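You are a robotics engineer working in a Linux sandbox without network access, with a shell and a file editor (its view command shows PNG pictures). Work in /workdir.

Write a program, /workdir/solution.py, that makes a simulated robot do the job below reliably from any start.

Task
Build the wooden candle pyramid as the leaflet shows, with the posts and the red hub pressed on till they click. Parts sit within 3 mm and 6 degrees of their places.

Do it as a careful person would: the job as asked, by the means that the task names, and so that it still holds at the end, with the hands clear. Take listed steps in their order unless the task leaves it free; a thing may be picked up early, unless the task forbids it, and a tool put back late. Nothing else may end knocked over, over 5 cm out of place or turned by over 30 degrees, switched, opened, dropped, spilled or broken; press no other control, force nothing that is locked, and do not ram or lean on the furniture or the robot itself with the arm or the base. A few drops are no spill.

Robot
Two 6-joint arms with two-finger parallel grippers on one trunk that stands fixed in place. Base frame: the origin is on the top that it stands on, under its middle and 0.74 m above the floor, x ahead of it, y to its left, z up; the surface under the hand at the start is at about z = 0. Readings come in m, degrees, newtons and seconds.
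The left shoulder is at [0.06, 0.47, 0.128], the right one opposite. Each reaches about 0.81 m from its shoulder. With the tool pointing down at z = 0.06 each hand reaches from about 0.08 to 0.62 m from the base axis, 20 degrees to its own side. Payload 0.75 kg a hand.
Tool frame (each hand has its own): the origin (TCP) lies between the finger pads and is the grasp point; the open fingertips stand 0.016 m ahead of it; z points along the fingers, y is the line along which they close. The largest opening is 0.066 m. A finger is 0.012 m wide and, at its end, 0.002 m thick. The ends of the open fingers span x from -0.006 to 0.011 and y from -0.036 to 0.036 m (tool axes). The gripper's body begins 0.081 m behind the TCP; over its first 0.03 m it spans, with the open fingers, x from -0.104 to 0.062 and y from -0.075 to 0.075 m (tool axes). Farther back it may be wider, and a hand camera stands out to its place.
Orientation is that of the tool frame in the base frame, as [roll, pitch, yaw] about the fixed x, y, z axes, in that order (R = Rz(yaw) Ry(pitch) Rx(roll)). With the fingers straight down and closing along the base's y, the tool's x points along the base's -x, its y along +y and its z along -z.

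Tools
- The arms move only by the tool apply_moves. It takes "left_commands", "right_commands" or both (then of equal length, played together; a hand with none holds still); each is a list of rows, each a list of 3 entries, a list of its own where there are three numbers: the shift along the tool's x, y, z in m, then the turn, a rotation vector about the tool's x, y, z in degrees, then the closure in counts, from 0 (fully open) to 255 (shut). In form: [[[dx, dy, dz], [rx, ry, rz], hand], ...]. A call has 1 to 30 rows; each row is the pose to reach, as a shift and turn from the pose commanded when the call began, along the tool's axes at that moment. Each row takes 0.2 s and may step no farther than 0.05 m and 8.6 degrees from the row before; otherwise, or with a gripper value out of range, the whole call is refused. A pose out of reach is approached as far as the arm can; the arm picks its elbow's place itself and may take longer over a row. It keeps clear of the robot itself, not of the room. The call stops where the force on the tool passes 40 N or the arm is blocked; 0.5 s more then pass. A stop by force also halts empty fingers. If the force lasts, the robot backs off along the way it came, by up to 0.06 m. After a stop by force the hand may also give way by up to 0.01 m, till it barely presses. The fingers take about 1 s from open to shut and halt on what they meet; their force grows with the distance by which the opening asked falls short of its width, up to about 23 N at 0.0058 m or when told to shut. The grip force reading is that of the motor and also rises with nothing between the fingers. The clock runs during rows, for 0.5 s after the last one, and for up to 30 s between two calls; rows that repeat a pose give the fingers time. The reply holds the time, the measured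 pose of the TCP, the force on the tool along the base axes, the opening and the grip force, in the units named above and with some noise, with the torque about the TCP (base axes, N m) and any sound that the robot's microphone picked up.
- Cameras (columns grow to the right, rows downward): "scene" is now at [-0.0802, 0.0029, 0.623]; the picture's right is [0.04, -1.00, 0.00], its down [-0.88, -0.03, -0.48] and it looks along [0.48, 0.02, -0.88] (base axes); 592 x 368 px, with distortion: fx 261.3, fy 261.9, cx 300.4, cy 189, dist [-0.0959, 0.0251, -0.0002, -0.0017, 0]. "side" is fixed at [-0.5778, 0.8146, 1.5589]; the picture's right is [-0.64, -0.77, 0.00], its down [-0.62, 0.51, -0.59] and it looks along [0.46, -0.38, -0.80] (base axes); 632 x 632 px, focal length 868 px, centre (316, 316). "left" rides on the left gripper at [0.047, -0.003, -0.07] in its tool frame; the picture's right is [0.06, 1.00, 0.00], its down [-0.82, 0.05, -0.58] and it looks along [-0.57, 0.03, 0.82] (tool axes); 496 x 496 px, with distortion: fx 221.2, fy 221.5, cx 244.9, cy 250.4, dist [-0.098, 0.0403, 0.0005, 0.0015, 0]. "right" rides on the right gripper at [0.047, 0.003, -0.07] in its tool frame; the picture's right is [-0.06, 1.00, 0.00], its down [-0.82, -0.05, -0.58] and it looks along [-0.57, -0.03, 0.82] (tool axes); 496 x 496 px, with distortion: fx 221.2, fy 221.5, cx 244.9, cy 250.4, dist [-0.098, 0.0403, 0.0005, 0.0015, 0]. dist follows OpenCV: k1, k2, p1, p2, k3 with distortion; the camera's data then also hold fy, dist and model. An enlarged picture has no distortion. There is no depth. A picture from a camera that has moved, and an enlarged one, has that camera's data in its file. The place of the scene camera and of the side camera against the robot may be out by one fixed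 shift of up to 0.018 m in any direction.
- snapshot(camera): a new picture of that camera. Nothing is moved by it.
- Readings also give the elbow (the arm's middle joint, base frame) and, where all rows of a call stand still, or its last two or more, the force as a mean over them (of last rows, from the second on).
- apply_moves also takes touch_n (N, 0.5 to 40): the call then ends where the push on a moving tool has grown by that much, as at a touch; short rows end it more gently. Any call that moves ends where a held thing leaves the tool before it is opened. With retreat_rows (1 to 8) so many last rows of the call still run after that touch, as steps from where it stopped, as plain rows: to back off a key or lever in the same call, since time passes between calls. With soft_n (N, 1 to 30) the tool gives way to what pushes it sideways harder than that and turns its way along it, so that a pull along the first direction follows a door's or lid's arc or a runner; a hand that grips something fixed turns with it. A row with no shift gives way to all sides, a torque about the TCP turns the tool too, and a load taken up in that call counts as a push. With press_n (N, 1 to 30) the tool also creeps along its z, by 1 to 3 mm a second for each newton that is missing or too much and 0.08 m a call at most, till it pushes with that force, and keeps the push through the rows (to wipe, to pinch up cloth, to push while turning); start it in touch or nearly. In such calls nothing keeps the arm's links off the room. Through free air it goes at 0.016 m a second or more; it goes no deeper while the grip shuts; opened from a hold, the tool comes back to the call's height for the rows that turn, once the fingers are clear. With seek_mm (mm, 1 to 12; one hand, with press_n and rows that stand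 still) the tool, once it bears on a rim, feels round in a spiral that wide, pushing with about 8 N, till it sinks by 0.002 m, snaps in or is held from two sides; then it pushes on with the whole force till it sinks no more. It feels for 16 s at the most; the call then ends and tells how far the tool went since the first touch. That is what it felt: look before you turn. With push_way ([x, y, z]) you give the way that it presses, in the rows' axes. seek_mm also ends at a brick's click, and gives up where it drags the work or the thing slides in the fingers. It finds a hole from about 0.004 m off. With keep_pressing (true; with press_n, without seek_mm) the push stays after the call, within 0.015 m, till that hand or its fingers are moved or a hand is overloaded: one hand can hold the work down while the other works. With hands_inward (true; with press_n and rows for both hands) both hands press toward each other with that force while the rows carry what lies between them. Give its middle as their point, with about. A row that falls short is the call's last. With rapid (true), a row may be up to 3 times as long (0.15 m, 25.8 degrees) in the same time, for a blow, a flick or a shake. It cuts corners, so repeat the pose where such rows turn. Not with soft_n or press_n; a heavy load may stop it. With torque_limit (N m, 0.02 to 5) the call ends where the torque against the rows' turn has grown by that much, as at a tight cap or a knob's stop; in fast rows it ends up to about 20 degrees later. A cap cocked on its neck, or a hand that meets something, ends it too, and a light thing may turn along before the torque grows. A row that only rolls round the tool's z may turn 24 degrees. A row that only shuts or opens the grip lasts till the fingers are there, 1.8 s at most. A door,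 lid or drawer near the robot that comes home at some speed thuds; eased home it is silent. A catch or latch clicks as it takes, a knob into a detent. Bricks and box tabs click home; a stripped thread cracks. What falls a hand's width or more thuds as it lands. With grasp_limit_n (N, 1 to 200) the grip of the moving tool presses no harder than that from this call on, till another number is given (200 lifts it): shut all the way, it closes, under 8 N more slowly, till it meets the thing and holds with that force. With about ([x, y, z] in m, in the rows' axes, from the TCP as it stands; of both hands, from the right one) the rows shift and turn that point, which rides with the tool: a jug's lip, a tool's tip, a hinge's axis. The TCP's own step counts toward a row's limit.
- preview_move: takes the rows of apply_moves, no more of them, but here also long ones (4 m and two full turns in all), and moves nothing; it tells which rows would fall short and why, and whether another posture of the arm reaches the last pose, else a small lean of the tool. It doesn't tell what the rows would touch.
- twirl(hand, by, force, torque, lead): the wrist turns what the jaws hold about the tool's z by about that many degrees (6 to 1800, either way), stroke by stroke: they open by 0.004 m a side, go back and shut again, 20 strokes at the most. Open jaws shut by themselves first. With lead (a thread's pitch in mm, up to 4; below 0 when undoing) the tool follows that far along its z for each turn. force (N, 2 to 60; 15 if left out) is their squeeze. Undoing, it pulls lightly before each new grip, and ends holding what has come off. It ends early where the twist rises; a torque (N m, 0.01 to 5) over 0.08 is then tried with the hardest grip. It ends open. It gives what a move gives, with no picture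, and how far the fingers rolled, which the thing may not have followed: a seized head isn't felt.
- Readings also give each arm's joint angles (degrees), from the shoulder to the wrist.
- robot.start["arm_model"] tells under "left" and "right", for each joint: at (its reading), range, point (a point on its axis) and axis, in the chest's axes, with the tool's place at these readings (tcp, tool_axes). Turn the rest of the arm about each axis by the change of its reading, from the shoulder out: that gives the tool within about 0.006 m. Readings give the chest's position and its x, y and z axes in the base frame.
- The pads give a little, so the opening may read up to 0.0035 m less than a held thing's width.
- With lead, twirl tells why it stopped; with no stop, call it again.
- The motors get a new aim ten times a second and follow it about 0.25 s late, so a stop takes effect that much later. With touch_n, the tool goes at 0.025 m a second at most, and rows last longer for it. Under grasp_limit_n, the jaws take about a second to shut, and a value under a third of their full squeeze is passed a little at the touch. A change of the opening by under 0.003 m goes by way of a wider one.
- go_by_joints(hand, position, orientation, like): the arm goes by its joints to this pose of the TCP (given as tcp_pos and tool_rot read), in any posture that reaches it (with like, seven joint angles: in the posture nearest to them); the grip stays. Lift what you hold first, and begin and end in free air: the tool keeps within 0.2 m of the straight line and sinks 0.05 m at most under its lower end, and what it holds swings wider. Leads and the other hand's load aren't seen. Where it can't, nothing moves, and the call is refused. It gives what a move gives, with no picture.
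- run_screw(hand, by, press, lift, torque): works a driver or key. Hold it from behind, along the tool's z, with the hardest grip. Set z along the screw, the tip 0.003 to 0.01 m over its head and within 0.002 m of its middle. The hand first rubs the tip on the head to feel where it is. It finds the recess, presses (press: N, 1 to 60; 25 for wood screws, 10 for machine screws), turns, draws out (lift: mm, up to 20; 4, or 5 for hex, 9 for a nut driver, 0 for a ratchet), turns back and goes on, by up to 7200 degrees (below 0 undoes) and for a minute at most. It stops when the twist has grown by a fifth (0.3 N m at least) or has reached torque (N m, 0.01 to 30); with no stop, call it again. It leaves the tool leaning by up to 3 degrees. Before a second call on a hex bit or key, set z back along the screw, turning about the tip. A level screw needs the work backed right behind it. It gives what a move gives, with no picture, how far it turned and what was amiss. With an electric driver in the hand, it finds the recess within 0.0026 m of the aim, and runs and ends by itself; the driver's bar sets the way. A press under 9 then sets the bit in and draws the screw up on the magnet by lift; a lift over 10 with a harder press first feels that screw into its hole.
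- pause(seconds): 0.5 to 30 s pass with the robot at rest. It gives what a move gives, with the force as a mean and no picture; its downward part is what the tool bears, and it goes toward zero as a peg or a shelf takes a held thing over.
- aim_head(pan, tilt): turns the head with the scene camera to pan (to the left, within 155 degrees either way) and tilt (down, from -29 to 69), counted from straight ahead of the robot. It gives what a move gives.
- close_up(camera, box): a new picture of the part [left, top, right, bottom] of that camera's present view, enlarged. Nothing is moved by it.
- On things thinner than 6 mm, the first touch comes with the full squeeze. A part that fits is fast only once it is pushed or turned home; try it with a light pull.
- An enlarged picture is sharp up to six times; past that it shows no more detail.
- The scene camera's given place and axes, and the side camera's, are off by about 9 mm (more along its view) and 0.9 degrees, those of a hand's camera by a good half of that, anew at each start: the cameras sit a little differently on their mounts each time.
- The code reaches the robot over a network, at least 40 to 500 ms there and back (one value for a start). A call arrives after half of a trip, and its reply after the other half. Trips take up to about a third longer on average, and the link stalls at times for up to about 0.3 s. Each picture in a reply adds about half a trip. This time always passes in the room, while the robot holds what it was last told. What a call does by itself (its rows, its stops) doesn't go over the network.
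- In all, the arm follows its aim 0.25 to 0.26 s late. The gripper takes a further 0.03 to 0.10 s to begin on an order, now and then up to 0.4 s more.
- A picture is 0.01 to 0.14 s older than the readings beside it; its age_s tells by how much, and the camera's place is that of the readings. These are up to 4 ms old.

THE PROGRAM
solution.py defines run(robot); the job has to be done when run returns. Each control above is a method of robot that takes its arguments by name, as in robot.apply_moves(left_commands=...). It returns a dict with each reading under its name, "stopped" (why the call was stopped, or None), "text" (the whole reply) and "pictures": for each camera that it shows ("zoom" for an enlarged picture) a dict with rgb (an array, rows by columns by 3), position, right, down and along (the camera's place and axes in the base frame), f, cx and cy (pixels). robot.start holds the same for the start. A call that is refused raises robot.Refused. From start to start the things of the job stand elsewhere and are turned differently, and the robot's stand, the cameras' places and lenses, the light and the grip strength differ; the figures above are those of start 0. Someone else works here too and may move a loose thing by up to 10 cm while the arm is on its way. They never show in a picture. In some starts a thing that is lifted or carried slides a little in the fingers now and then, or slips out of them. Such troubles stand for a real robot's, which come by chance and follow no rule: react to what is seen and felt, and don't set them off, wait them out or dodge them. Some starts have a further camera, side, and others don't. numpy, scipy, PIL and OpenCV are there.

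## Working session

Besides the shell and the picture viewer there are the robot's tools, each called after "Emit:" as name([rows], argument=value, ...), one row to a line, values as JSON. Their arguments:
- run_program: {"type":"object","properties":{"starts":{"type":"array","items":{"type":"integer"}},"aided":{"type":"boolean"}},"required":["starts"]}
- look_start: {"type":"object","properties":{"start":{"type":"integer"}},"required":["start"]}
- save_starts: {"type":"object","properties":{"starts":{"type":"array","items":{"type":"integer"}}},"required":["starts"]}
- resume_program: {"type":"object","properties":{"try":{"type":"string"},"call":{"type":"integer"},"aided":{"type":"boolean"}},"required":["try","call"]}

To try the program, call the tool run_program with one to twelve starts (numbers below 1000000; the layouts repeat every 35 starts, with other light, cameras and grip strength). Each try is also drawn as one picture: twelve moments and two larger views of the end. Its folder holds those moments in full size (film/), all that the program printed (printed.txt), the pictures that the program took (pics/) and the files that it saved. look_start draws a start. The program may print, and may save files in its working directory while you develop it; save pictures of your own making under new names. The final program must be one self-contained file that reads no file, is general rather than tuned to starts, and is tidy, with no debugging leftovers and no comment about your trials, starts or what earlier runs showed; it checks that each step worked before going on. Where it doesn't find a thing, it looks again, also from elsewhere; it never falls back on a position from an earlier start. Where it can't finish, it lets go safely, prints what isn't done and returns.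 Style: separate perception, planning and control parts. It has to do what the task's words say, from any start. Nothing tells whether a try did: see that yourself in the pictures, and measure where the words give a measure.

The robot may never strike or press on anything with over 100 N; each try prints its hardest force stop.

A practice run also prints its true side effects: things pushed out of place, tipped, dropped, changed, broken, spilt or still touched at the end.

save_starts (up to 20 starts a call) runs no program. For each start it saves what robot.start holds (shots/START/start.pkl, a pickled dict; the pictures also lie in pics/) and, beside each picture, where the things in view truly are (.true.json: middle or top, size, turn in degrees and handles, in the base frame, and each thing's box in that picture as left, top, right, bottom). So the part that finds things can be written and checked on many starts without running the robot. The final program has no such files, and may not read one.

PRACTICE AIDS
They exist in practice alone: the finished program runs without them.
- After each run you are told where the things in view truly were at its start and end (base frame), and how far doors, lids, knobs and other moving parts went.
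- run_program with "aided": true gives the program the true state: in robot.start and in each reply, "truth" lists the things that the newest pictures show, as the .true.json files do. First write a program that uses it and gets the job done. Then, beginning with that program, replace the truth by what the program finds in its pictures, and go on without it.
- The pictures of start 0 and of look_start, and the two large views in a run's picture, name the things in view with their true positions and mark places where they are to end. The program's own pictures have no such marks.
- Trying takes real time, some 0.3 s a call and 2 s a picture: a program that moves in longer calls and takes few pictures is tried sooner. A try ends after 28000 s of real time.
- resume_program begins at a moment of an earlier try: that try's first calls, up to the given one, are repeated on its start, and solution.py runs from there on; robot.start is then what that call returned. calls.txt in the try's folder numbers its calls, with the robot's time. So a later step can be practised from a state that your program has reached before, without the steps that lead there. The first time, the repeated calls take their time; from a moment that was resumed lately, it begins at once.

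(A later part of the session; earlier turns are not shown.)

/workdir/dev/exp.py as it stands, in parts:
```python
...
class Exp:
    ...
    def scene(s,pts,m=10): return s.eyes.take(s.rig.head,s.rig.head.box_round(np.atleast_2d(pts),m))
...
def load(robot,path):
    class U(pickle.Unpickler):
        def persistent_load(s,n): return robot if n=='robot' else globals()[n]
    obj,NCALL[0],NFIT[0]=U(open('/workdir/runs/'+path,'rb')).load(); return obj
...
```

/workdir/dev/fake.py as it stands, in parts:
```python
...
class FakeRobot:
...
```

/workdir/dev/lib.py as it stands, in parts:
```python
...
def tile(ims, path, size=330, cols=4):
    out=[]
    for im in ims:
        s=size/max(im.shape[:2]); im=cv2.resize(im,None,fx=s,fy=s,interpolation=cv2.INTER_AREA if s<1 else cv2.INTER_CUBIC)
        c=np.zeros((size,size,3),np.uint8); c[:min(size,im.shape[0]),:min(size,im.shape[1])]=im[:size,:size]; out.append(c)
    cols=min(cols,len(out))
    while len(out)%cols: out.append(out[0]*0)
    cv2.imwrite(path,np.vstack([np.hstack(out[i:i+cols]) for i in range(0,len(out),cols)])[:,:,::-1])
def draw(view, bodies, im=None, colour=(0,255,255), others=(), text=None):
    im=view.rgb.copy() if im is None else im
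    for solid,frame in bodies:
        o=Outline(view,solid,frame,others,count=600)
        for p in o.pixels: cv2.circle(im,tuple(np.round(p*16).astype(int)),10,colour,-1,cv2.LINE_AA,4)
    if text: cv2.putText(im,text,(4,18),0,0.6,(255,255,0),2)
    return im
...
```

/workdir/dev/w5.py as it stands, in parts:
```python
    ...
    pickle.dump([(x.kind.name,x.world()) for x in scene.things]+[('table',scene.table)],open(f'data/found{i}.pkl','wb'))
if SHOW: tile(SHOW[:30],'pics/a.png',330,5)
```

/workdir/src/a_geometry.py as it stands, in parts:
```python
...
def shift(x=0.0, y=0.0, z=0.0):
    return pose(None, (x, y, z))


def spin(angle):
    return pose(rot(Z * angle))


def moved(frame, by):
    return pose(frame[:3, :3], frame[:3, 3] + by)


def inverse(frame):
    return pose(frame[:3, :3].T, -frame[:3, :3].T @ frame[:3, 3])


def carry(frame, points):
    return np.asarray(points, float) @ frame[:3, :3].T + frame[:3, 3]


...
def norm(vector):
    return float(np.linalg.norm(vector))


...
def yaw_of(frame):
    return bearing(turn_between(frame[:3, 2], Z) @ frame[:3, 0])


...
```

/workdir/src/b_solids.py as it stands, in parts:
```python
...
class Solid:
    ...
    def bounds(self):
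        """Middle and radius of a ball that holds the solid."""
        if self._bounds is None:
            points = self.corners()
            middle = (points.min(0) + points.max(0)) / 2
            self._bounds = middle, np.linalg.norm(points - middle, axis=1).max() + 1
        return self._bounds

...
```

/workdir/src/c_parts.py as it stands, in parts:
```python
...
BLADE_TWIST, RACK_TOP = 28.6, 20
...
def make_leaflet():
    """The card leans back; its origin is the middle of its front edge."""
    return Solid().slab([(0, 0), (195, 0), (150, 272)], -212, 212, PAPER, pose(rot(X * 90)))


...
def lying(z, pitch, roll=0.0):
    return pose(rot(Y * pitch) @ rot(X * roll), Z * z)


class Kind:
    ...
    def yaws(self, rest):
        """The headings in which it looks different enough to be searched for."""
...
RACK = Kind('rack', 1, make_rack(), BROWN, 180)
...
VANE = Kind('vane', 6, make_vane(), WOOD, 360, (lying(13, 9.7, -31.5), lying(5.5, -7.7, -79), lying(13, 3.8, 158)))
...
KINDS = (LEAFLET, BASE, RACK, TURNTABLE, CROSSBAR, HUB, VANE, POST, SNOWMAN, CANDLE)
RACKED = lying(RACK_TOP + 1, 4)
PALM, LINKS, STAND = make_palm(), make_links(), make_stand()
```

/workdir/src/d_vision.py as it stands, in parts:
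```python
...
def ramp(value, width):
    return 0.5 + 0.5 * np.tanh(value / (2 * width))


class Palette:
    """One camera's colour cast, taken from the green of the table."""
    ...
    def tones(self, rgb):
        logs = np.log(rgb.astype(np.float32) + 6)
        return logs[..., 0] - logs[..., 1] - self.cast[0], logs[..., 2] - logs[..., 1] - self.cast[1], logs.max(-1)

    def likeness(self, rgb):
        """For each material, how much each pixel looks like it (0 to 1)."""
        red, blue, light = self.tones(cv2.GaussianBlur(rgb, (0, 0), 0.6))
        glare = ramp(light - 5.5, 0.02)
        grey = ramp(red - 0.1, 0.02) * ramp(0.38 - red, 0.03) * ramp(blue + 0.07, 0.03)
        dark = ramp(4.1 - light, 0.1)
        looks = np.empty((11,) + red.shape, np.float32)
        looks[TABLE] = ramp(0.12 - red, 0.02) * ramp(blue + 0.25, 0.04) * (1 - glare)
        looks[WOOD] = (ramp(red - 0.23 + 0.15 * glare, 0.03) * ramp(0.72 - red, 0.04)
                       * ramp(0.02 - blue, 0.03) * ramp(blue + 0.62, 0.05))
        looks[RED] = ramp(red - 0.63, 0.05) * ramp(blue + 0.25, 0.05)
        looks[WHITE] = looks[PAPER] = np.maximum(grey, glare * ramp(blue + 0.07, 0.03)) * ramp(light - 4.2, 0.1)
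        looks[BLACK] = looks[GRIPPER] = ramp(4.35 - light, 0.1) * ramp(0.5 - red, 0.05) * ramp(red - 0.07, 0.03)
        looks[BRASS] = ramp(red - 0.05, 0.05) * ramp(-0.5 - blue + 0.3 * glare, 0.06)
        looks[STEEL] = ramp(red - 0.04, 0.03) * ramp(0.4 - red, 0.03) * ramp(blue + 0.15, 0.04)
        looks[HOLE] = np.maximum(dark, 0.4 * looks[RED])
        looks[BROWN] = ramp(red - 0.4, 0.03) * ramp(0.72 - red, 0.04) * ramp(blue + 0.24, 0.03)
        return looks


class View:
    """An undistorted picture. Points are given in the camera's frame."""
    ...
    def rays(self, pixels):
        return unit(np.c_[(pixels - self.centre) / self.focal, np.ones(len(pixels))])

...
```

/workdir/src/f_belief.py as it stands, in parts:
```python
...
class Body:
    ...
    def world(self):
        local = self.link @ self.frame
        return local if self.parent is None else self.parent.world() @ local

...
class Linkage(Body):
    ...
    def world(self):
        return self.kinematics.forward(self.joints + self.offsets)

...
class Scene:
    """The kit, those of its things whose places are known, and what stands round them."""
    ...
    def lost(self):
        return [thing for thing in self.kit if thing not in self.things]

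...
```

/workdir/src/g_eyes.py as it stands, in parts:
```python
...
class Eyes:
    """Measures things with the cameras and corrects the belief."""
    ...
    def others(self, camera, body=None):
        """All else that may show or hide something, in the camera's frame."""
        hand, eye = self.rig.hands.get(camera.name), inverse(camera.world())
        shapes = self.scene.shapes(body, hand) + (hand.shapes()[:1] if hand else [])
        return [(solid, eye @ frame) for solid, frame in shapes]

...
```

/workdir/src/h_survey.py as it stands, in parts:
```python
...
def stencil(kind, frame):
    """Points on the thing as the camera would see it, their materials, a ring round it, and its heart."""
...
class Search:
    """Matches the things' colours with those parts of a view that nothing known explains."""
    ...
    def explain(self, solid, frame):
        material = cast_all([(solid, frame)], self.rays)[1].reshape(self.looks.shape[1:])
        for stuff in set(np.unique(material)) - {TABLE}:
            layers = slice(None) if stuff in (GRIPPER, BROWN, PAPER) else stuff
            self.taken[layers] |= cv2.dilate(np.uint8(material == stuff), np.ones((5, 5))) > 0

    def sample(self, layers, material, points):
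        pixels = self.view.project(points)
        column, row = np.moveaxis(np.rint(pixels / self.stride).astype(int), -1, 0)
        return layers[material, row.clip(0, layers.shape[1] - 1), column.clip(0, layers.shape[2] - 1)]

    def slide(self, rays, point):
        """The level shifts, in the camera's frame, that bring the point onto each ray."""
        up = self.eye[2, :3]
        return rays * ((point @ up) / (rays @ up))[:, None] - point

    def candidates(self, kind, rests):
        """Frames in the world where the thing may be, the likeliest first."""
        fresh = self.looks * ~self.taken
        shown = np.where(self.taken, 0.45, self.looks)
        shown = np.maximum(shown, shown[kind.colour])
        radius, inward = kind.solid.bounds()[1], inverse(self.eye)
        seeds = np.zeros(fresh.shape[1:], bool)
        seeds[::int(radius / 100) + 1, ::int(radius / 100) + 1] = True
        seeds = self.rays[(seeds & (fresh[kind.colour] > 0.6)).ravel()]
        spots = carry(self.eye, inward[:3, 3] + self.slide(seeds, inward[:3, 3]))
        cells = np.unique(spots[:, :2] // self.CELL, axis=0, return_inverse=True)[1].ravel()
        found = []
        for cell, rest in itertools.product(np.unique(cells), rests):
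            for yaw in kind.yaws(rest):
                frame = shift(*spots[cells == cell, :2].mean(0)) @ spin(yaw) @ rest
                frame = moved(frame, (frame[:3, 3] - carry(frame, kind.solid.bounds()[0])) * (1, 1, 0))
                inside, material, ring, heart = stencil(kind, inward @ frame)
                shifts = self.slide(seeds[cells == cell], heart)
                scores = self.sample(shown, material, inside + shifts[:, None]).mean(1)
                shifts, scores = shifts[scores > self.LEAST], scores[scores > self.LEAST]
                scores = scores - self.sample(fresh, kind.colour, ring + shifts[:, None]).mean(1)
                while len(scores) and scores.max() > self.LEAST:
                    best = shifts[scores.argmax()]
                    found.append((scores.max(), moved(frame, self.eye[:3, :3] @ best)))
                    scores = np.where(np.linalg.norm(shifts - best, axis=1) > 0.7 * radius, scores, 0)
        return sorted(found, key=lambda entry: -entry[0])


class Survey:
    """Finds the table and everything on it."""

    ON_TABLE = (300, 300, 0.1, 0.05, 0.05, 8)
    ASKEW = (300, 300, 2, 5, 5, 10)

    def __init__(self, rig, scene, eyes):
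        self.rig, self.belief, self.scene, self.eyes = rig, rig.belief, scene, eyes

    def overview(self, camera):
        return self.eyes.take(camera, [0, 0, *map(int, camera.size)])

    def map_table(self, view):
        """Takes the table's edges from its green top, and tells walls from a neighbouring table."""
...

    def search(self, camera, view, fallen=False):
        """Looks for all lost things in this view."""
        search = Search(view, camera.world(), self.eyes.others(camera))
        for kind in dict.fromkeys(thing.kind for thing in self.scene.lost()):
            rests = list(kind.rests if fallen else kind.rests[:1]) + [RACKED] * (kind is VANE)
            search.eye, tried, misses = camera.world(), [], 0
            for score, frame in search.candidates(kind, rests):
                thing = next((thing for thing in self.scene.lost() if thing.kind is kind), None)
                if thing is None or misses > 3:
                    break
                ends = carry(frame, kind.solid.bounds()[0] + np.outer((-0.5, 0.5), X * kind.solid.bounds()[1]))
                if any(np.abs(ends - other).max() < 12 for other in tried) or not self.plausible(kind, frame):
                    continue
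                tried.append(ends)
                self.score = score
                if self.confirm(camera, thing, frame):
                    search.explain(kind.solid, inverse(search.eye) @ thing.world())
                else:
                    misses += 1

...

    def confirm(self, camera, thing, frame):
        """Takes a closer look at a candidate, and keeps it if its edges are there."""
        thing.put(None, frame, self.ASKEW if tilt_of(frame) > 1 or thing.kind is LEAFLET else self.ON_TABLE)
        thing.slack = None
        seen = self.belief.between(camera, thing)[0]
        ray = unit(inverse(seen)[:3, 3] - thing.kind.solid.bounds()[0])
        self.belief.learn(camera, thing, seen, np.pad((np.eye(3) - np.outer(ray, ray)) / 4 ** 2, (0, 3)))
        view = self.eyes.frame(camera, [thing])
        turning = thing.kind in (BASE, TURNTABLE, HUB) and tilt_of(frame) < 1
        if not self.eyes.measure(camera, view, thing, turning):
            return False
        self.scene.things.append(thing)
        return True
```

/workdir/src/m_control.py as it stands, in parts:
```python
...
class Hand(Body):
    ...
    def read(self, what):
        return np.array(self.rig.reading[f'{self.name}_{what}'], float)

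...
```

```bash
cd /workdir; export OMP_NUM_THREADS=1
sed -i 's/(195, 0), (150, 272)\], -212, 212/(195, 0), (151, 262)], -211, 211/' src/c_parts.py
sed -i "s#if SHOW: tile(SHOW\[:30\],'pics/a.png',330,5)#pickle.dump(SHOW,open(f'pics/show{sys.argv[2]}.pkl','wb'))#" dev/w5.py
cat > dev/survey_all.sh <<'E'
cd /workdir; export OMP_NUM_THREADS=1; rm -f pics/a.png pics/show*.pkl
python3 dev/w5.py n 0 1 2 3 4 5 6 7 8 9 > /tmp/s0.txt 2>&1 & python3 dev/w5.py n 10 11 12 13 14 15 16 17 18 19 > /tmp/s1.txt 2>&1; wait; cat /tmp/s0.txt /tmp/s1.txt
python3 -c "
exec(open('dev/lib.py').read())
S=sum([pickle.load(open(f,'rb')) for f in sorted(glob.glob('pics/show*.pkl'))],[])[:30]
S=[cv2.resize(s,(360,225)) for s in S]
while len(S)%5: S.append(S[0]*0)
cv2.imwrite('pics/a.png',np.vstack([np.hstack(S[i:i+5]) for i in range(0,len(S),5)])[:,:,::-1])"
E
bash dev/survey_all.sh
```

```text
  fit vane score 0.73 sup 0.42 n 208 sur 0.9 [414.49 349.56  21.  ] [ 0.41  3.31 -0.03 -0.4  -1.36 -3.68] 0.3s
  fit vane score 0.72 sup 0.17 n 200 sur 0.7 [426.51 243.38  21.  ] [ 0.17  1.78  0.05  0.1   1.08 -6.09] 0.4s
  fit vane score 0.66 sup 0.10 n 203 sur 1.1 [409.77 229.03  21.  ] [-4.7  -0.38 -0.18  0.4   2.18  2.92] 0.5s
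  fit vane score 0.66 sup 0.45 n 208 sur 1.3 [410.52 326.28  21.  ] [-3.87 -5.32 -0.24 -1.62 -0.6   4.44] 0.5s
0 lost ['vane'] 23 27s [ 1.38 -0.71  0.82  0.28 -0.52  0.53]
1 lost [] 20 21s [ 2.84 -1.98  5.68  0.18 -0.72  0.94]
  fit crossbar score 0.51 sup 0.45 n 214 sur 1.4 [173.77 264.99   0.  ] [-4.53  3.89  0.1   0.   -0.01 -2.29] 0.6s
2 lost ['crossbar'] 20 22s [ 1.41  3.44  6.52  0.44 -0.15  0.66]
  fit vane score 0.76 sup 0.37 n 208 sur 1.0 [408.01 203.02  21.  ] [-1.63  3.09 -0.22 -0.34 -1.69 -2.63] 0.6s
  fit vane score 0.72 sup 0.09 n 172 sur 0.3 [504.53  85.96  13.  ] [ 1.22 -0.2   0.09  0.45 -0.28  0.9 ] 0.6s
  fit vane score 0.71 sup 0.09 n 162 sur 0.7 [507.64 103.08  13.  ] [-0.02  2.62  1.55 -0.4   1.04 -3.21] 0.8s
  fit vane score 0.70 sup 0.16 n 209 sur 1.7 [290.75 192.9   13.  ] [-4.78 -0.29 -0.69 -0.56  4.75  5.71] 0.7s
3 lost ['vane'] 23 28s [-0.68  3.39  6.58 -0.09  0.42 -0.08]
  fit vane score 0.78 sup 0.39 n 207 sur 0.9 [361.18 362.65  21.  ] [ 0.57  3.29 -0.03 -0.28 -1.4  -3.34] 0.6s
  fit vane score 0.75 sup 0.03 n 145 sur 0.2 [469.5  185.08  13.  ] [-0.48  0.98  0.51  0.07 -0.22 -0.07] 1.3s
  fit vane score 0.72 sup 0.09 n 158 sur 0.3 [507.48 155.    13.  ] [-0.56 -0.63 -0.51 -0.25 -1.27  1.47] 0.7s
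  fit vane score 0.69 sup 0.35 n 208 sur 1.4 [358.35 315.15  21.  ] [-1.54  5.27 -0.26 -0.53 -1.81 -2.48] 0.5s
4 lost ['vane', 'vane'] 22 27s [ 0.23  0.84  6.25 -1.13 -0.34 -0.05]
5 lost [] 20 22s [ 0.61 -0.44  0.12 -0.51  0.17  0.06]
  fit vane score 0.72 sup 0.47 n 208 sur 0.9 [430.82 400.31  21.  ] [ 2.01  3.64  0.08 -0.19 -1.06 -3.72] 0.5s
  fit vane score 0.68 sup 0.20 n 208 sur 0.2 [424.52 365.02  21.  ] [-0.32  0.61 -0.04  0.58 -0.54 -0.21] 0.4s
  fit vane score 0.66 sup 0.43 n 207 sur 1.4 [430.66 375.17  21.  ] [ 0.14 -5.89  0.13 -1.72  1.75  3.05] 0.5s
  fit vane score 0.65 sup 0.11 n 212 sur 1.3 [306.58 335.24  13.  ] [-2.42  0.53 -0.06 -1.62  4.73  2.97] 0.6s
6 lost ['vane', 'vane', 'candle'] 21 25s [ 2.12 -1.79  6.04 -0.04 -0.59  0.69]
  fit vane score 0.72 sup 0.37 n 206 sur 0.9 [426.76 312.34  21.  ] [ 0.34  3.38 -0.07 -0.42 -1.62 -3.43] 0.5s
  fit vane score 0.71 sup 0.10 n 212 sur 3.0 [383.84 232.84  13.  ] [ -8.37  -0.42  -3.2   -0.71 -12.14  -3.  ] 0.7s
  fit vane score 0.69 sup 0.08 n 191 sur 2.2 [267.82 377.08  13.  ] [-6.7  -0.32 -2.   -0.6  -9.13  1.14] 0.5s
  fit vane score 0.69 sup 0.42 n 208 sur 1.4 [422.96 286.26  21.  ] [-3.3  -6.06 -0.19 -1.48 -0.75  3.28] 0.5s
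7 lost ['vane'] 23 26s [-0.75 -1.35  0.57 -0.03  0.18 -0.21]
  fit vane score 0.67 sup 0.37 n 168 sur 0.8 [424.46 271.85  21.  ] [-0.37 -0.31  0.12 -3.86  1.07 -1.21] 0.5s
  fit vane score 0.62 sup 0.16 n 189 sur 0.4 [437.67 213.51  13.  ] [ 0.53  1.58  1.05  0.01 -0.4   2.08] 0.6s
  fit vane score 0.61 sup 0.25 n 222 sur 0.4 [ 447.07 -236.9    13.  ] [ 0.71  0.1   0.28 -0.63 -0.24  3.12] 0.5s
  fit vane score 0.60 sup 0.10 n 172 sur 0.5 [482.08 121.47  13.  ] [-1.22  0.43  0.01 -0.26  1.49 -3.09] 0.6s
8 lost ['vane', 'vane', 'vane'] 21 26s [ 3.7   3.47  8.9  -0.12 -0.68  0.83]
  fit vane score 0.77 sup 0.39 n 208 sur 0.6 [405.91 302.36  21.  ] [ 0.91  2.15 -0.01 -0.18 -0.72 -2.24] 1.2s
  fit vane score 0.70 sup 0.37 n 207 sur 0.8 [403.95 278.23  21.  ] [-1.44 -3.02 -0.03 -1.59  0.26  3.15] 0.8s
  fit vane score 0.70 sup 0.21 n 208 sur 2.2 [407.08 327.53  21.  ] [-6.9  -2.21 -0.14 -1.2   7.83  5.93] 1.1s
  fit vane score 0.66 sup 0.26 n 172 sur 0.4 [430.5  194.82  21.  ] [ 0.2  -0.89 -0.    0.71  0.65  1.96] 0.8s
9 lost ['vane'] 23 32s [ 0.81 -0.87  7.14 -0.72 -0.31  0.41]
  fit crossbar score 0.94 sup 0.63 n 207 sur 0.6 [-23.68 151.03   0.  ] [-0.99  1.79  0.42  0.05  0.02  2.25] 0.7s
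10 lost [] 20 30s [-0.89  4.   12.34 -0.45  0.35 -0.16]
  fit vane score 0.76 sup 0.45 n 208 sur 0.9 [411.28 415.02  21.  ] [ 0.27  3.45 -0.05 -0.34 -1.31 -3.9 ] 0.4s
  fit vane score 0.70 sup 0.20 n 219 sur 0.7 [ 359.17 -324.34   13.  ] [ 2.95 -0.67  0.12  1.01  1.3  -2.19] 0.9s
  fit vane score 0.67 sup 0.38 n 205 sur 1.2 [411.97 390.87  21.  ] [-0.58 -5.33  0.08 -1.87  1.22  2.91] 0.4s
  fit vane score 0.63 sup 0.07 n 156 sur 0.2 [515.01 203.72  13.  ] [-0.96  0.7   0.24 -0.08  0.3  -0.43] 1.0s
11 lost ['vane'] 23 27s [ 0.2  -0.16 -7.4   0.46  0.02  0.1 ]
  fit vane score 0.76 sup 0.27 n 206 sur 0.6 [396.3  336.45  21.  ] [ 1.89  1.93  0.1   0.15 -0.47 -2.77] 0.7s
  fit vane score 0.75 sup 0.29 n 209 sur 1.1 [388.48 235.81  21.  ] [ 1.69  3.65 -0.01 -2.51 -0.65 -4.01] 0.6s
12 lost [] 22 26s [ 1.61  4.4   7.6  -0.    0.04  0.44]
  fit vane score 0.76 sup 0.36 n 212 sur 1.2 [400.25  88.88  21.  ] [ 1.    4.25 -0.08 -0.82  0.06 -4.83] 0.6s
  fit vane score 0.70 sup 0.15 n 212 sur 0.6 [393.57 214.32  21.  ] [-0.57  0.34 -0.15  0.91 -2.65 -0.36] 0.6s
  fit vane score 0.68 sup 0.14 n 230 sur 0.3 [390.07 113.85  21.  ] [-0.79 -0.21 -0.06  0.09 -1.09 -1.78] 0.6s
  fit vane score 0.68 sup 0.18 n 192 sur 0.9 [401.07 303.07  21.  ] [-0.74  1.98 -0.1   3.3  -2.17 -0.76] 0.8s
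13 lost ['vane'] 23 31s [-0.25  4.24  6.51  0.23  0.11  0.37]
14 lost [] 20 22s [ 1.9  -0.12  3.99 -0.73 -0.36  0.78]
  fit vane score 0.79 sup 0.13 n 154 sur 0.4 [526.79  19.29  13.  ] [-1.07  1.4   0.67  0.14 -0.37  0.46] 0.7s
  fit vane score 0.78 sup 0.28 n 203 sur 1.1 [449.01 343.63  21.  ] [ 2.84  1.29 -0.15 -0.75  4.99  1.01] 0.5s
  fit vane score 0.72 sup 0.37 n 208 sur 0.4 [420.86 247.61  21.  ] [ 1.21  1.08  0.07 -0.08 -0.21 -2.99] 0.9s
  fit vane score 0.69 sup 0.17 n 193 sur 3.1 [571.72 298.13  13.  ] [ -7.95  -1.03  -2.99   3.47 -13.85   3.49] 0.5s
15 lost ['vane'] 23 24s [-0.79  0.9   4.28 -0.5   0.02 -0.32]
16 lost [] 20 23s [ 1.6   4.57 -3.22  0.43 -0.5   0.61]
17 lost [] 20 28s [-0.85 -0.3  -0.   -0.43  0.39 -0.03]
18 lost [] 20 28s [-0.99  1.99  3.06  0.19 -0.35 -0.01]
  fit vane score 0.78 sup 0.42 n 209 sur 1.1 [406.6  337.01  21.  ] [ 0.16  3.98 -0.09 -0.27 -1.58 -4.32] 0.9s
  fit vane score 0.72 sup 0.37 n 208 sur 1.2 [406.27 289.6   21.  ] [ 0.02  4.68 -0.14 -0.36 -1.18 -3.16] 0.7s
  fit vane score 0.70 sup 0.22 n 209 sur 0.5 [407.55 352.45  21.  ] [ 2.02  1.25  0.13  0.15 -0.01 -2.3 ] 0.6s
  fit vane score 0.69 sup 0.44 n 208 sur 1.3 [407.45 312.03  21.  ] [-0.42 -5.78  0.1  -1.61  1.06  2.85] 0.7s
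19 lost ['vane', 'vane'] 22 26s [ 1.71  2.3   2.96 -0.11  0.07  0.51]
```

View /workdir/pics/a.png

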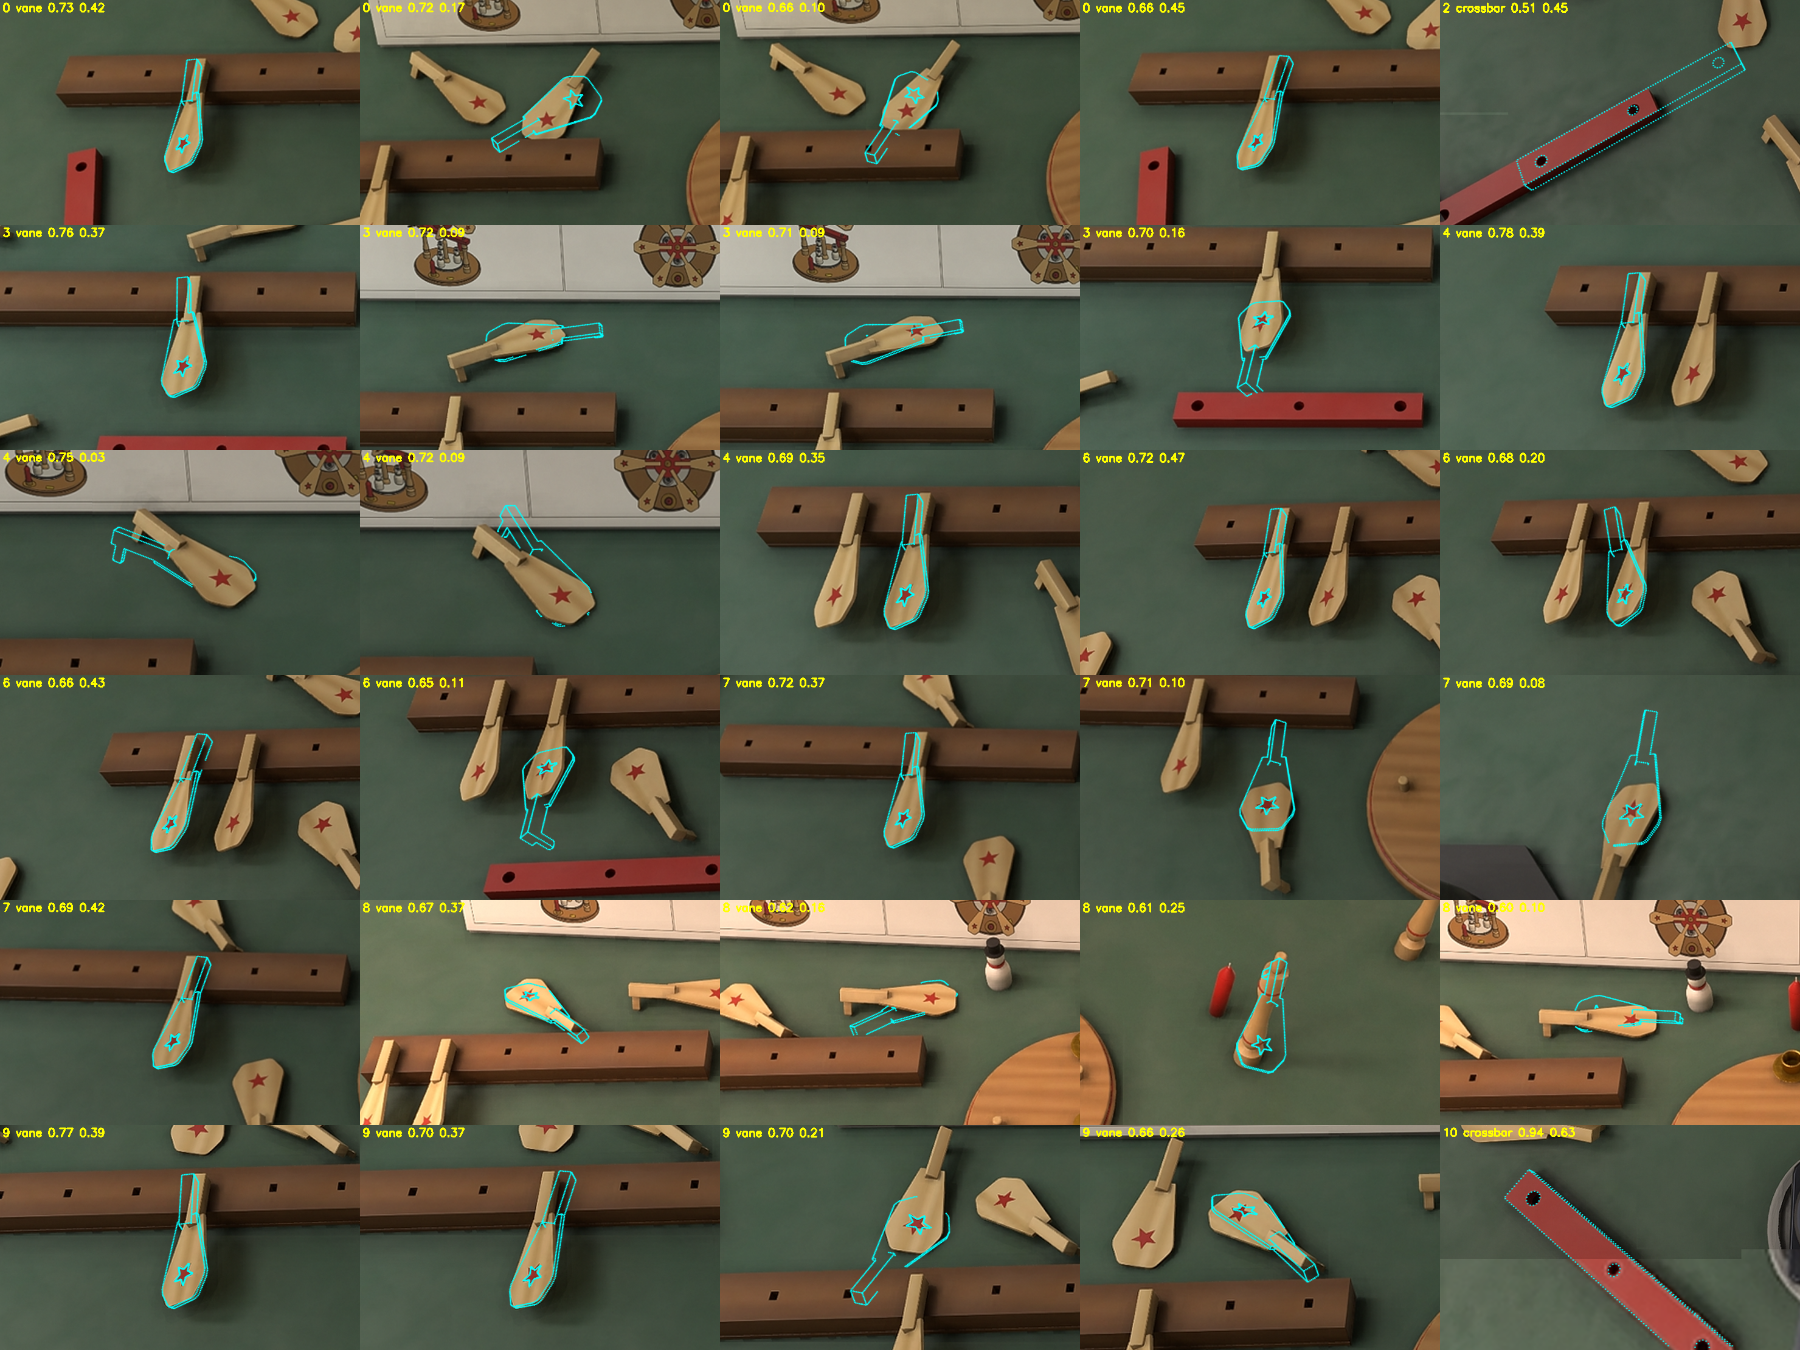

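```bash
cd /workdir; export OMP_NUM_THREADS=1
python3 - <<'E'
p='/workdir/src/h_survey.py'; s=open(p).read()
i=s.index("    def candidates(self"); j=s.index("class Survey:")
s=s[:i]+'''    def placings(self, kind, rests, seeds):
        """Frames in every rest and heading near each group of seeds, with that group."""
        below = inverse(self.eye)[:3, 3]
        spots = carry(self.eye, below + self.slide(seeds, below))[:, :2]
        cells = np.unique(spots // self.CELL, axis=0, return_inverse=True)[1].ravel()
        for cell, rest in itertools.product(np.unique(cells), rests):
            for yaw in kind.yaws(rest):
                frame = spin(yaw) @ rest
                middle = carry(frame, kind.solid.bounds()[0])[:2]
                yield shift(*(spots[cells == cell].mean(0) - middle)) @ frame, seeds[cells == cell]

    def candidates(self, kind, rests, seats=()):
        """Frames in the world where the thing may be, resting anywhere or in a seat; the likeliest first."""
        fresh = self.looks * ~self.taken
        shown = np.where(self.taken, 0.45, self.looks)
        shown = np.maximum(shown, shown[kind.colour])
        radius, inward = kind.solid.bounds()[1], inverse(self.eye)
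        seeds = np.zeros(fresh.shape[1:], bool)
        seeds[::int(radius / 100) + 1, ::int(radius / 100) + 1] = True
        seeds = self.rays[(seeds & (fresh[kind.colour] > 0.6)).ravel()]
        found = []
        for frame, near in [*self.placings(kind, rests, seeds), *((seat, None) for seat in seats)]:
            inside, material, ring, heart = stencil(kind, inward @ frame)
            shifts = np.zeros((1, 3)) if near is None else self.slide(near, heart)
            scores = self.sample(shown, material, inside + shifts[:, None]).mean(1)
            shifts, scores = shifts[scores > self.LEAST], scores[scores > self.LEAST]
            scores = scores - self.sample(fresh, kind.colour, ring + shifts[:, None]).mean(1) + 0.15 * (near is None)
            while len(scores) and scores.max() > self.LEAST:
                best = shifts[scores.argmax()]
                found.append((scores.max(), moved(frame, self.eye[:3, :3] @ best), heart + best))
                scores = np.where(np.linalg.norm(shifts - best, axis=1) > 0.7 * radius, scores, 0)
        tried = []
        for self.score, frame, heart in sorted(found, key=lambda entry: -entry[0]):
            marks = carry(frame, np.eye(3) * radius) * (kind.period > 0) + frame[:3, 3]
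            if not self.sample(self.taken, kind.colour, heart) and all(np.abs(marks - other).max() > 15 for other in tried):
                tried.append(marks)
                yield frame


'''+s[j:]
i=s.index("    def search(self"); j=s.index("    def confirm(")
s=s[:i]+'''    def search(self, camera, view, fallen=False):
        """Looks for all lost things in this view."""
        self.s = search = Search(view, camera.world(), self.eyes.others(camera))
        for kind in dict.fromkeys(thing.kind for thing in self.scene.lost()):
            wanted = [thing for thing in self.scene.lost() if thing.kind is kind]
            seats = [rack.world() @ seat for rack in self.scene.all(RACK) for seat in RACK_SEATS if kind is VANE]
            search.eye, misses = camera.world(), 0
            for frame in search.candidates(kind, kind.rests if fallen else kind.rests[:1], seats):
                if self.confirm(camera, wanted[0], frame):
                    search.explain(kind.solid, inverse(camera.world()) @ wanted.pop(0).world())
                else:
                    misses += 1
                if not wanted or misses > 3:
                    break

'''+s[j:]
open(p,'w').write(s)
p='/workdir/src/c_parts.py'; s=open(p).read()
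s=s.replace("RACKED = lying(RACK_TOP + 1, 4)","RACK_SEATS = [shift(y=y) @ spin(yaw) @ lying(RACK_TOP + 1, 4) for y in range(-125, 126, 50) for yaw in (0, 180)]")
open(p,'w').write(s)
E
sed -i 's/S\.score/S.s.score/g' dev/w5.py; bash dev/survey_all.sh
```

```text
0 lost [] 20 29s [ 1.41 -0.74  0.86  0.27 -0.52  0.52]
1 lost [] 20 27s [ 2.84 -1.98  5.68  0.18 -0.72  0.94]
2 lost [] 20 25s [ 1.44  3.48  6.57  0.45 -0.16  0.64]
3 lost [] 20 25s [-0.68  3.39  6.59 -0.09  0.42 -0.08]
4 lost [] 20 26s [ 0.22  0.84  6.26 -1.12 -0.34 -0.04]
5 lost [] 20 26s [ 0.56 -0.45  0.12 -0.51  0.18  0.08]
  fit vane score 0.76 sup 0.20 n 217 sur 0.3 [439.29 341.25  13.  ] [-0.55  0.23 -0.    0.23  0.31 -2.15] 1.1s
  fit vane score 0.75 sup 0.16 n 217 sur 0.3 [437.3  327.57  13.  ] [-0.46 -0.36 -0.39  1.13 -0.12 -0.93] 0.9s
  fit vane score 0.75 sup 0.28 n 216 sur 0.5 [439.74 349.44  13.  ] [-0.85 -0.32 -0.55  0.67 -1.79 -1.89] 2.6s
  fit vane score 0.75 sup 0.21 n 209 sur 1.0 [435.42 362.45  13.  ] [-3.15  1.71  0.27 -0.07 -2.01 -2.56] 2.1s
6 lost ['vane', 'vane', 'vane', 'candle'] 20 34s [ 2.08 -1.78  6.04 -0.03 -0.58  0.7 ]
7 lost [] 20 27s [-0.76 -1.34  0.58 -0.03  0.18 -0.21]
  fit vane score 0.61 sup 0.25 n 222 sur 0.4 [ 447.07 -236.9    13.  ] [ 0.71  0.08  0.26 -0.64 -0.25  3.14] 0.9s
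  fit vane score 0.56 sup 0.19 n 202 sur 0.8 [ 521.65 -396.71   13.  ] [-4.38  0.73 -0.32  0.01  1.46  1.41] 0.6s
  fit vane score 0.54 sup 0.20 n 203 sur 0.8 [ 389.16 -215.36   13.  ] [-2.53 -1.91 -1.58 -0.3  -1.16  1.63] 0.6s
  fit vane score 0.54 sup 0.17 n 215 sur 0.3 [ 549.71 -410.     13.  ] [-0.21 -0.4  -0.23 -0.13 -0.56  2.68] 0.4s
8 lost ['vane', 'vane', 'vane'] 21 30s [ 3.7   3.47  8.9  -0.12 -0.68  0.83]
9 lost [] 20 37s [ 0.69 -0.87  7.17 -0.72 -0.29  0.45]
  fit crossbar score 0.94 sup 0.63 n 207 sur 0.6 [-23.68 151.03   0.  ] [-0.99  1.79  0.42  0.05  0.02  2.25] 0.7s
10 lost [] 20 35s [-0.91  3.99 12.35 -0.45  0.36 -0.15]
11 lost [] 20 32s [ 0.2  -0.16 -7.41  0.46  0.01  0.09]
12 lost [] 20 24s [ 1.65  4.4   7.61 -0.    0.02  0.41]
13 lost [] 20 28s [-0.28  4.23  6.52  0.23  0.12  0.38]
14 lost [] 20 27s [ 1.99 -0.13  3.97 -0.74 -0.38  0.75]
15 lost [] 20 26s [-0.8   0.9   4.29 -0.5   0.02 -0.32]
  fit vane score 0.61 sup 0.17 n 218 sur 1.3 [ 360.82 -488.53   13.  ] [-4.75 -2.64 -2.51  0.17 -0.12 -2.04] 1.2s
  fit vane score 0.61 sup 0.19 n 212 sur 1.4 [418.43 399.13  13.  ] [-4.24 -3.43 -3.49  2.44 -2.89 -1.3 ] 0.7s
  fit vane score 0.60 sup 0.18 n 230 sur 1.9 [ 273.17 -164.88   13.  ] [ 6.11  3.67  3.34 -0.86  1.88  2.64] 1.2s
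  fit vane score 0.60 sup 0.14 n 216 sur 0.5 [425.17 377.8   13.  ] [ 1.21  0.05  0.28  1.81  1.33 -1.53] 0.7s
16 lost ['vane'] 23 40s [ 1.6   4.57 -3.22  0.43 -0.5   0.61]
17 lost [] 20 32s [-0.86 -0.3  -0.01 -0.43  0.39 -0.03]
18 lost [] 20 33s [-1.01  1.97  3.07  0.19 -0.35  0.  ]
  fit vane score 0.74 sup 0.16 n 217 sur 0.4 [418.92 275.45  13.  ] [-0.22 -0.23 -0.32  1.69 -1.29  0.63] 1.0s
  fit vane score 0.74 sup 0.15 n 217 sur 0.4 [416.99 263.04  13.  ] [-0.61 -0.79 -0.72  1.46 -0.65  0.21] 0.8s
  fit vane score 0.74 sup 0.28 n 216 sur 0.9 [418.64 288.87  13.  ] [ 0.93  2.7   1.71 -0.62 -0.52 -2.8 ] 0.7s
  fit vane score 0.72 sup 0.19 n 216 sur 0.5 [407.82 253.69  13.  ] [-1.58 -1.7  -1.37 -0.02 -0.98  0.06] 1.2s
19 lost ['vane'] 23 31s [ 1.7   2.3   2.96 -0.11  0.07  0.51]
```

View /workdir/pics/a.png

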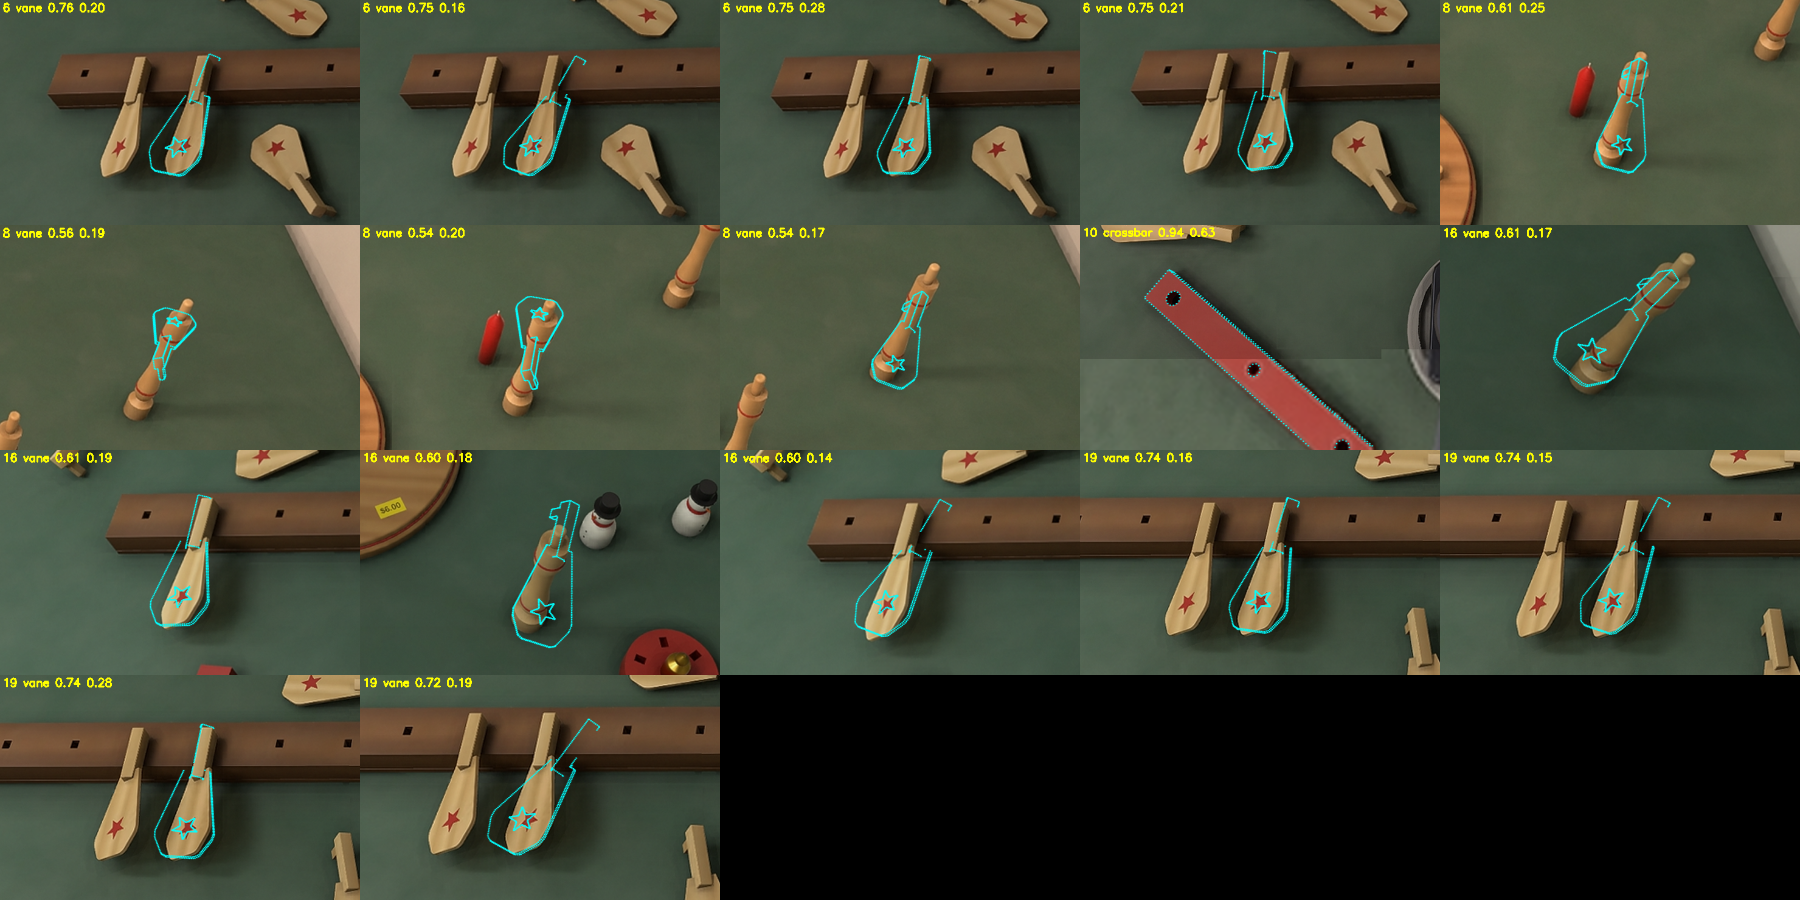

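```bash
cd /workdir; export OMP_NUM_THREADS=1
python3 - <<'E'
p='/workdir/src/h_survey.py'; s=open(p).read()
s=s.replace("@ best), heart + best))","@ best), inside + best))")
s=s.replace("for self.score, frame, heart in sorted","for self.score, frame, inside in sorted")
s=s.replace('''            if not self.sample(self.taken, kind.colour, heart) and all(np.abs(marks - other).max() > 15 for other in tried):
''','''            free = self.sample(self.looks[kind.colour, None] * ~self.taken[kind.colour], 0, inside).mean() > 0.25
            if free and all(np.abs(marks - other).max() > 15 for other in tried):
''')
open(p,'w').write(s)
p='/workdir/src/d_vision.py'; s=open(p).read()
s=s.replace('''        red, blue, light = self.tones(cv2.GaussianBlur(rgb, (0, 0), 0.6))
        glare = ramp(light - 5.5, 0.02)
''','''        rgb = cv2.GaussianBlur(rgb, (0, 0), 0.6)
        red, blue, light = self.tones(rgb)
        glare, burnt = ramp(light - 5.5, 0.02), ramp(rgb[..., 1] - np.float32(240), 4)
''')
s=s.replace('''(ramp(red - 0.23 + 0.15 * glare, 0.03) * ramp(0.72 - red, 0.04)
                       * ramp(0.02 - blue, 0.03) * ramp(blue + 0.62, 0.05))''','''(ramp(red - 0.23 + 0.15 * glare + 0.3 * burnt, 0.03) * ramp(0.72 - red, 0.04)
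                       * ramp(0.02 + 0.15 * burnt - blue, 0.03) * ramp(blue + 0.62, 0.05))''')
open(p,'w').write(s)
E
python3 - <<'E'
exec(open('/workdir/dev/lib.py').read()); exec(open('/workdir/dev/fake.py').read())
out=[]
for i,b in ((6,(330,60,480,154)),(8,(80,110,230,204))):
    r=FakeRobot(i); P=Palette(r.d['scene']['rgb']); print(P.cast); v=View(r.d['full'],P); s=np.s_[b[1]:b[3]+30,b[0]:b[2]]
    out+=[v.rgb[s],np.uint8(np.dstack([v.looks[RED],v.looks[WOOD],v.looks[WHITE]])*255)[s]]
tile(out,'pics/a.png',440,4)
E
python3 dev/w5.py n 6 8 16 19
```

```text
[-0.18 -0.2 ]
[-0.08 -0.26]
  fit vane score 0.76 sup 0.20 n 217 sur 0.3 [439.29 341.25  13.  ] [-0.54  0.25  0.02  0.21  0.36 -2.15] 0.7s
  fit vane score 0.75 sup 0.17 n 217 sur 0.3 [437.3  327.57  13.  ] [-0.49 -0.45 -0.44  1.15 -0.2  -0.86] 0.8s
  fit vane score 0.75 sup 0.28 n 216 sur 0.6 [439.74 349.44  13.  ] [-0.78 -0.31 -0.52  0.66 -2.04 -1.92] 1.5s
  fit vane score 0.75 sup 0.21 n 209 sur 1.0 [435.42 362.45  13.  ] [-3.14  1.33  0.05 -0.04 -2.13 -2.19] 0.6s
6 lost ['vane', 'vane', 'candle'] 21 32s [ 2.08 -1.78  6.05 -0.03 -0.58  0.7 ]
  fit vane score 0.61 sup 0.25 n 222 sur 0.4 [ 447.07 -236.9    13.  ] [ 0.67  0.17  0.32 -0.54 -0.13  3.2 ] 0.8s
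8 lost [] 21 27s [ 3.56  3.53  8.95 -0.11 -0.65  0.85]
16 lost [] 20 32s [ 1.5   4.56 -3.2   0.43 -0.48  0.64]
19 lost [] 20 27s [ 1.7   2.31  2.97 -0.11  0.07  0.51]
```

View /workdir/pics/a.png

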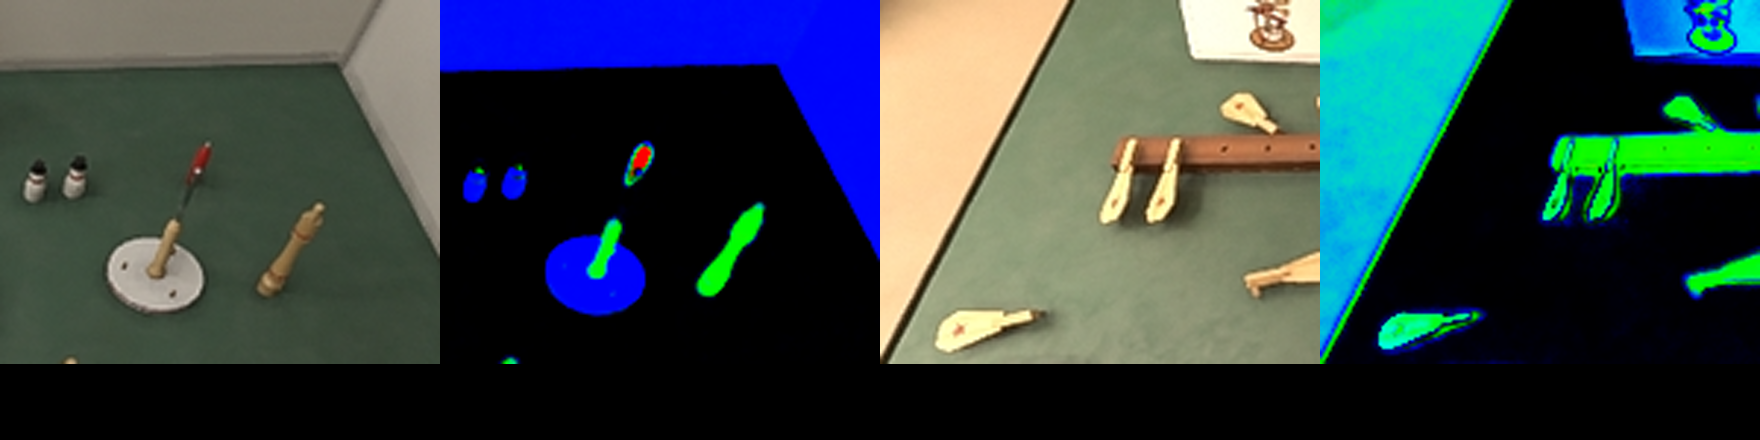

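```bash
cd /workdir; export OMP_NUM_THREADS=1
python3 - <<'E'
exec(open('/workdir/dev/lib.py').read()); exec(open('/workdir/dev/fake.py').read())
r=FakeRobot(6); rig=Rig(r); scene=Scene(rig); eyes=Eyes(rig,scene); S=Survey(rig,scene,eyes)
v=S.overview(rig.head); S.map_table(v); scene.kit=scene.kit[:3]; S.search(rig.head,v); s=S.s; s.eye=rig.head.world()
rack=scene.one(RACK); print(rack.world())
seats=[rack.world()@x for x in RACK_SEATS]
for f in seats:
    inside,m,ring,h=stencil(VANE,inverse(s.eye)@f); shown=np.where(s.taken,.45,s.looks); shown=np.maximum(shown,shown[WOOD]); fresh=s.looks*~s.taken
    print(f[:3,3],round(yaw_of(f)),s.sample(shown,m,inside).mean(),s.sample(fresh,WOOD,ring).mean(),s.sample(fresh,WOOD,inside).mean())
w=eyes.frame(rig.head,[rack],40); tile([draw(w,[(VANE.solid,inverse(s.eye)@f) for f in seats]+[(RACK.solid,inverse(s.eye)@rack.world())])],'pics/a.png',900)
E
```

```text
[[  1.    -0.01   0.   429.67]
 [  0.01   1.     0.   313.61]
 [ -0.    -0.     1.    -0.  ]
 [  0.     0.     0.     1.  ]]
[431.35 188.62  21.  ] 1 0.08070356 0.0001947469 0.00034641096
[431.35 188.62  21.  ] -179 0.1529231 0.00021522999 0.00024452727
[430.68 238.62  21.  ] 1 0.14215893 0.08234386 0.046257287
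[430.68 238.62  21.  ] -179 0.29394406 0.19733927 0.13561068
[430.01 288.62  21.  ] 1 0.6491187 0.22136822 0.554764
[430.01 288.62  21.  ] -179 0.40377635 0.14047584 0.24800709
[429.34 338.61  21.  ] 1 0.29112944 0.08739826 0.19972318
[429.34 338.61  21.  ] -179 0.770535 0.19382723 0.59406435
[428.67 388.61  21.  ] 1 0.11270769 0.00012351996 0.0002076927
[428.67 388.61  21.  ] -179 0.7196187 0.039980914 0.5472781
[428.  438.6  21. ] 1 0.09022626 0.00018711208 0.00022626402
[428.  438.6  21. ] -179 0.19216868 0.00022407022 0.0002569328
```

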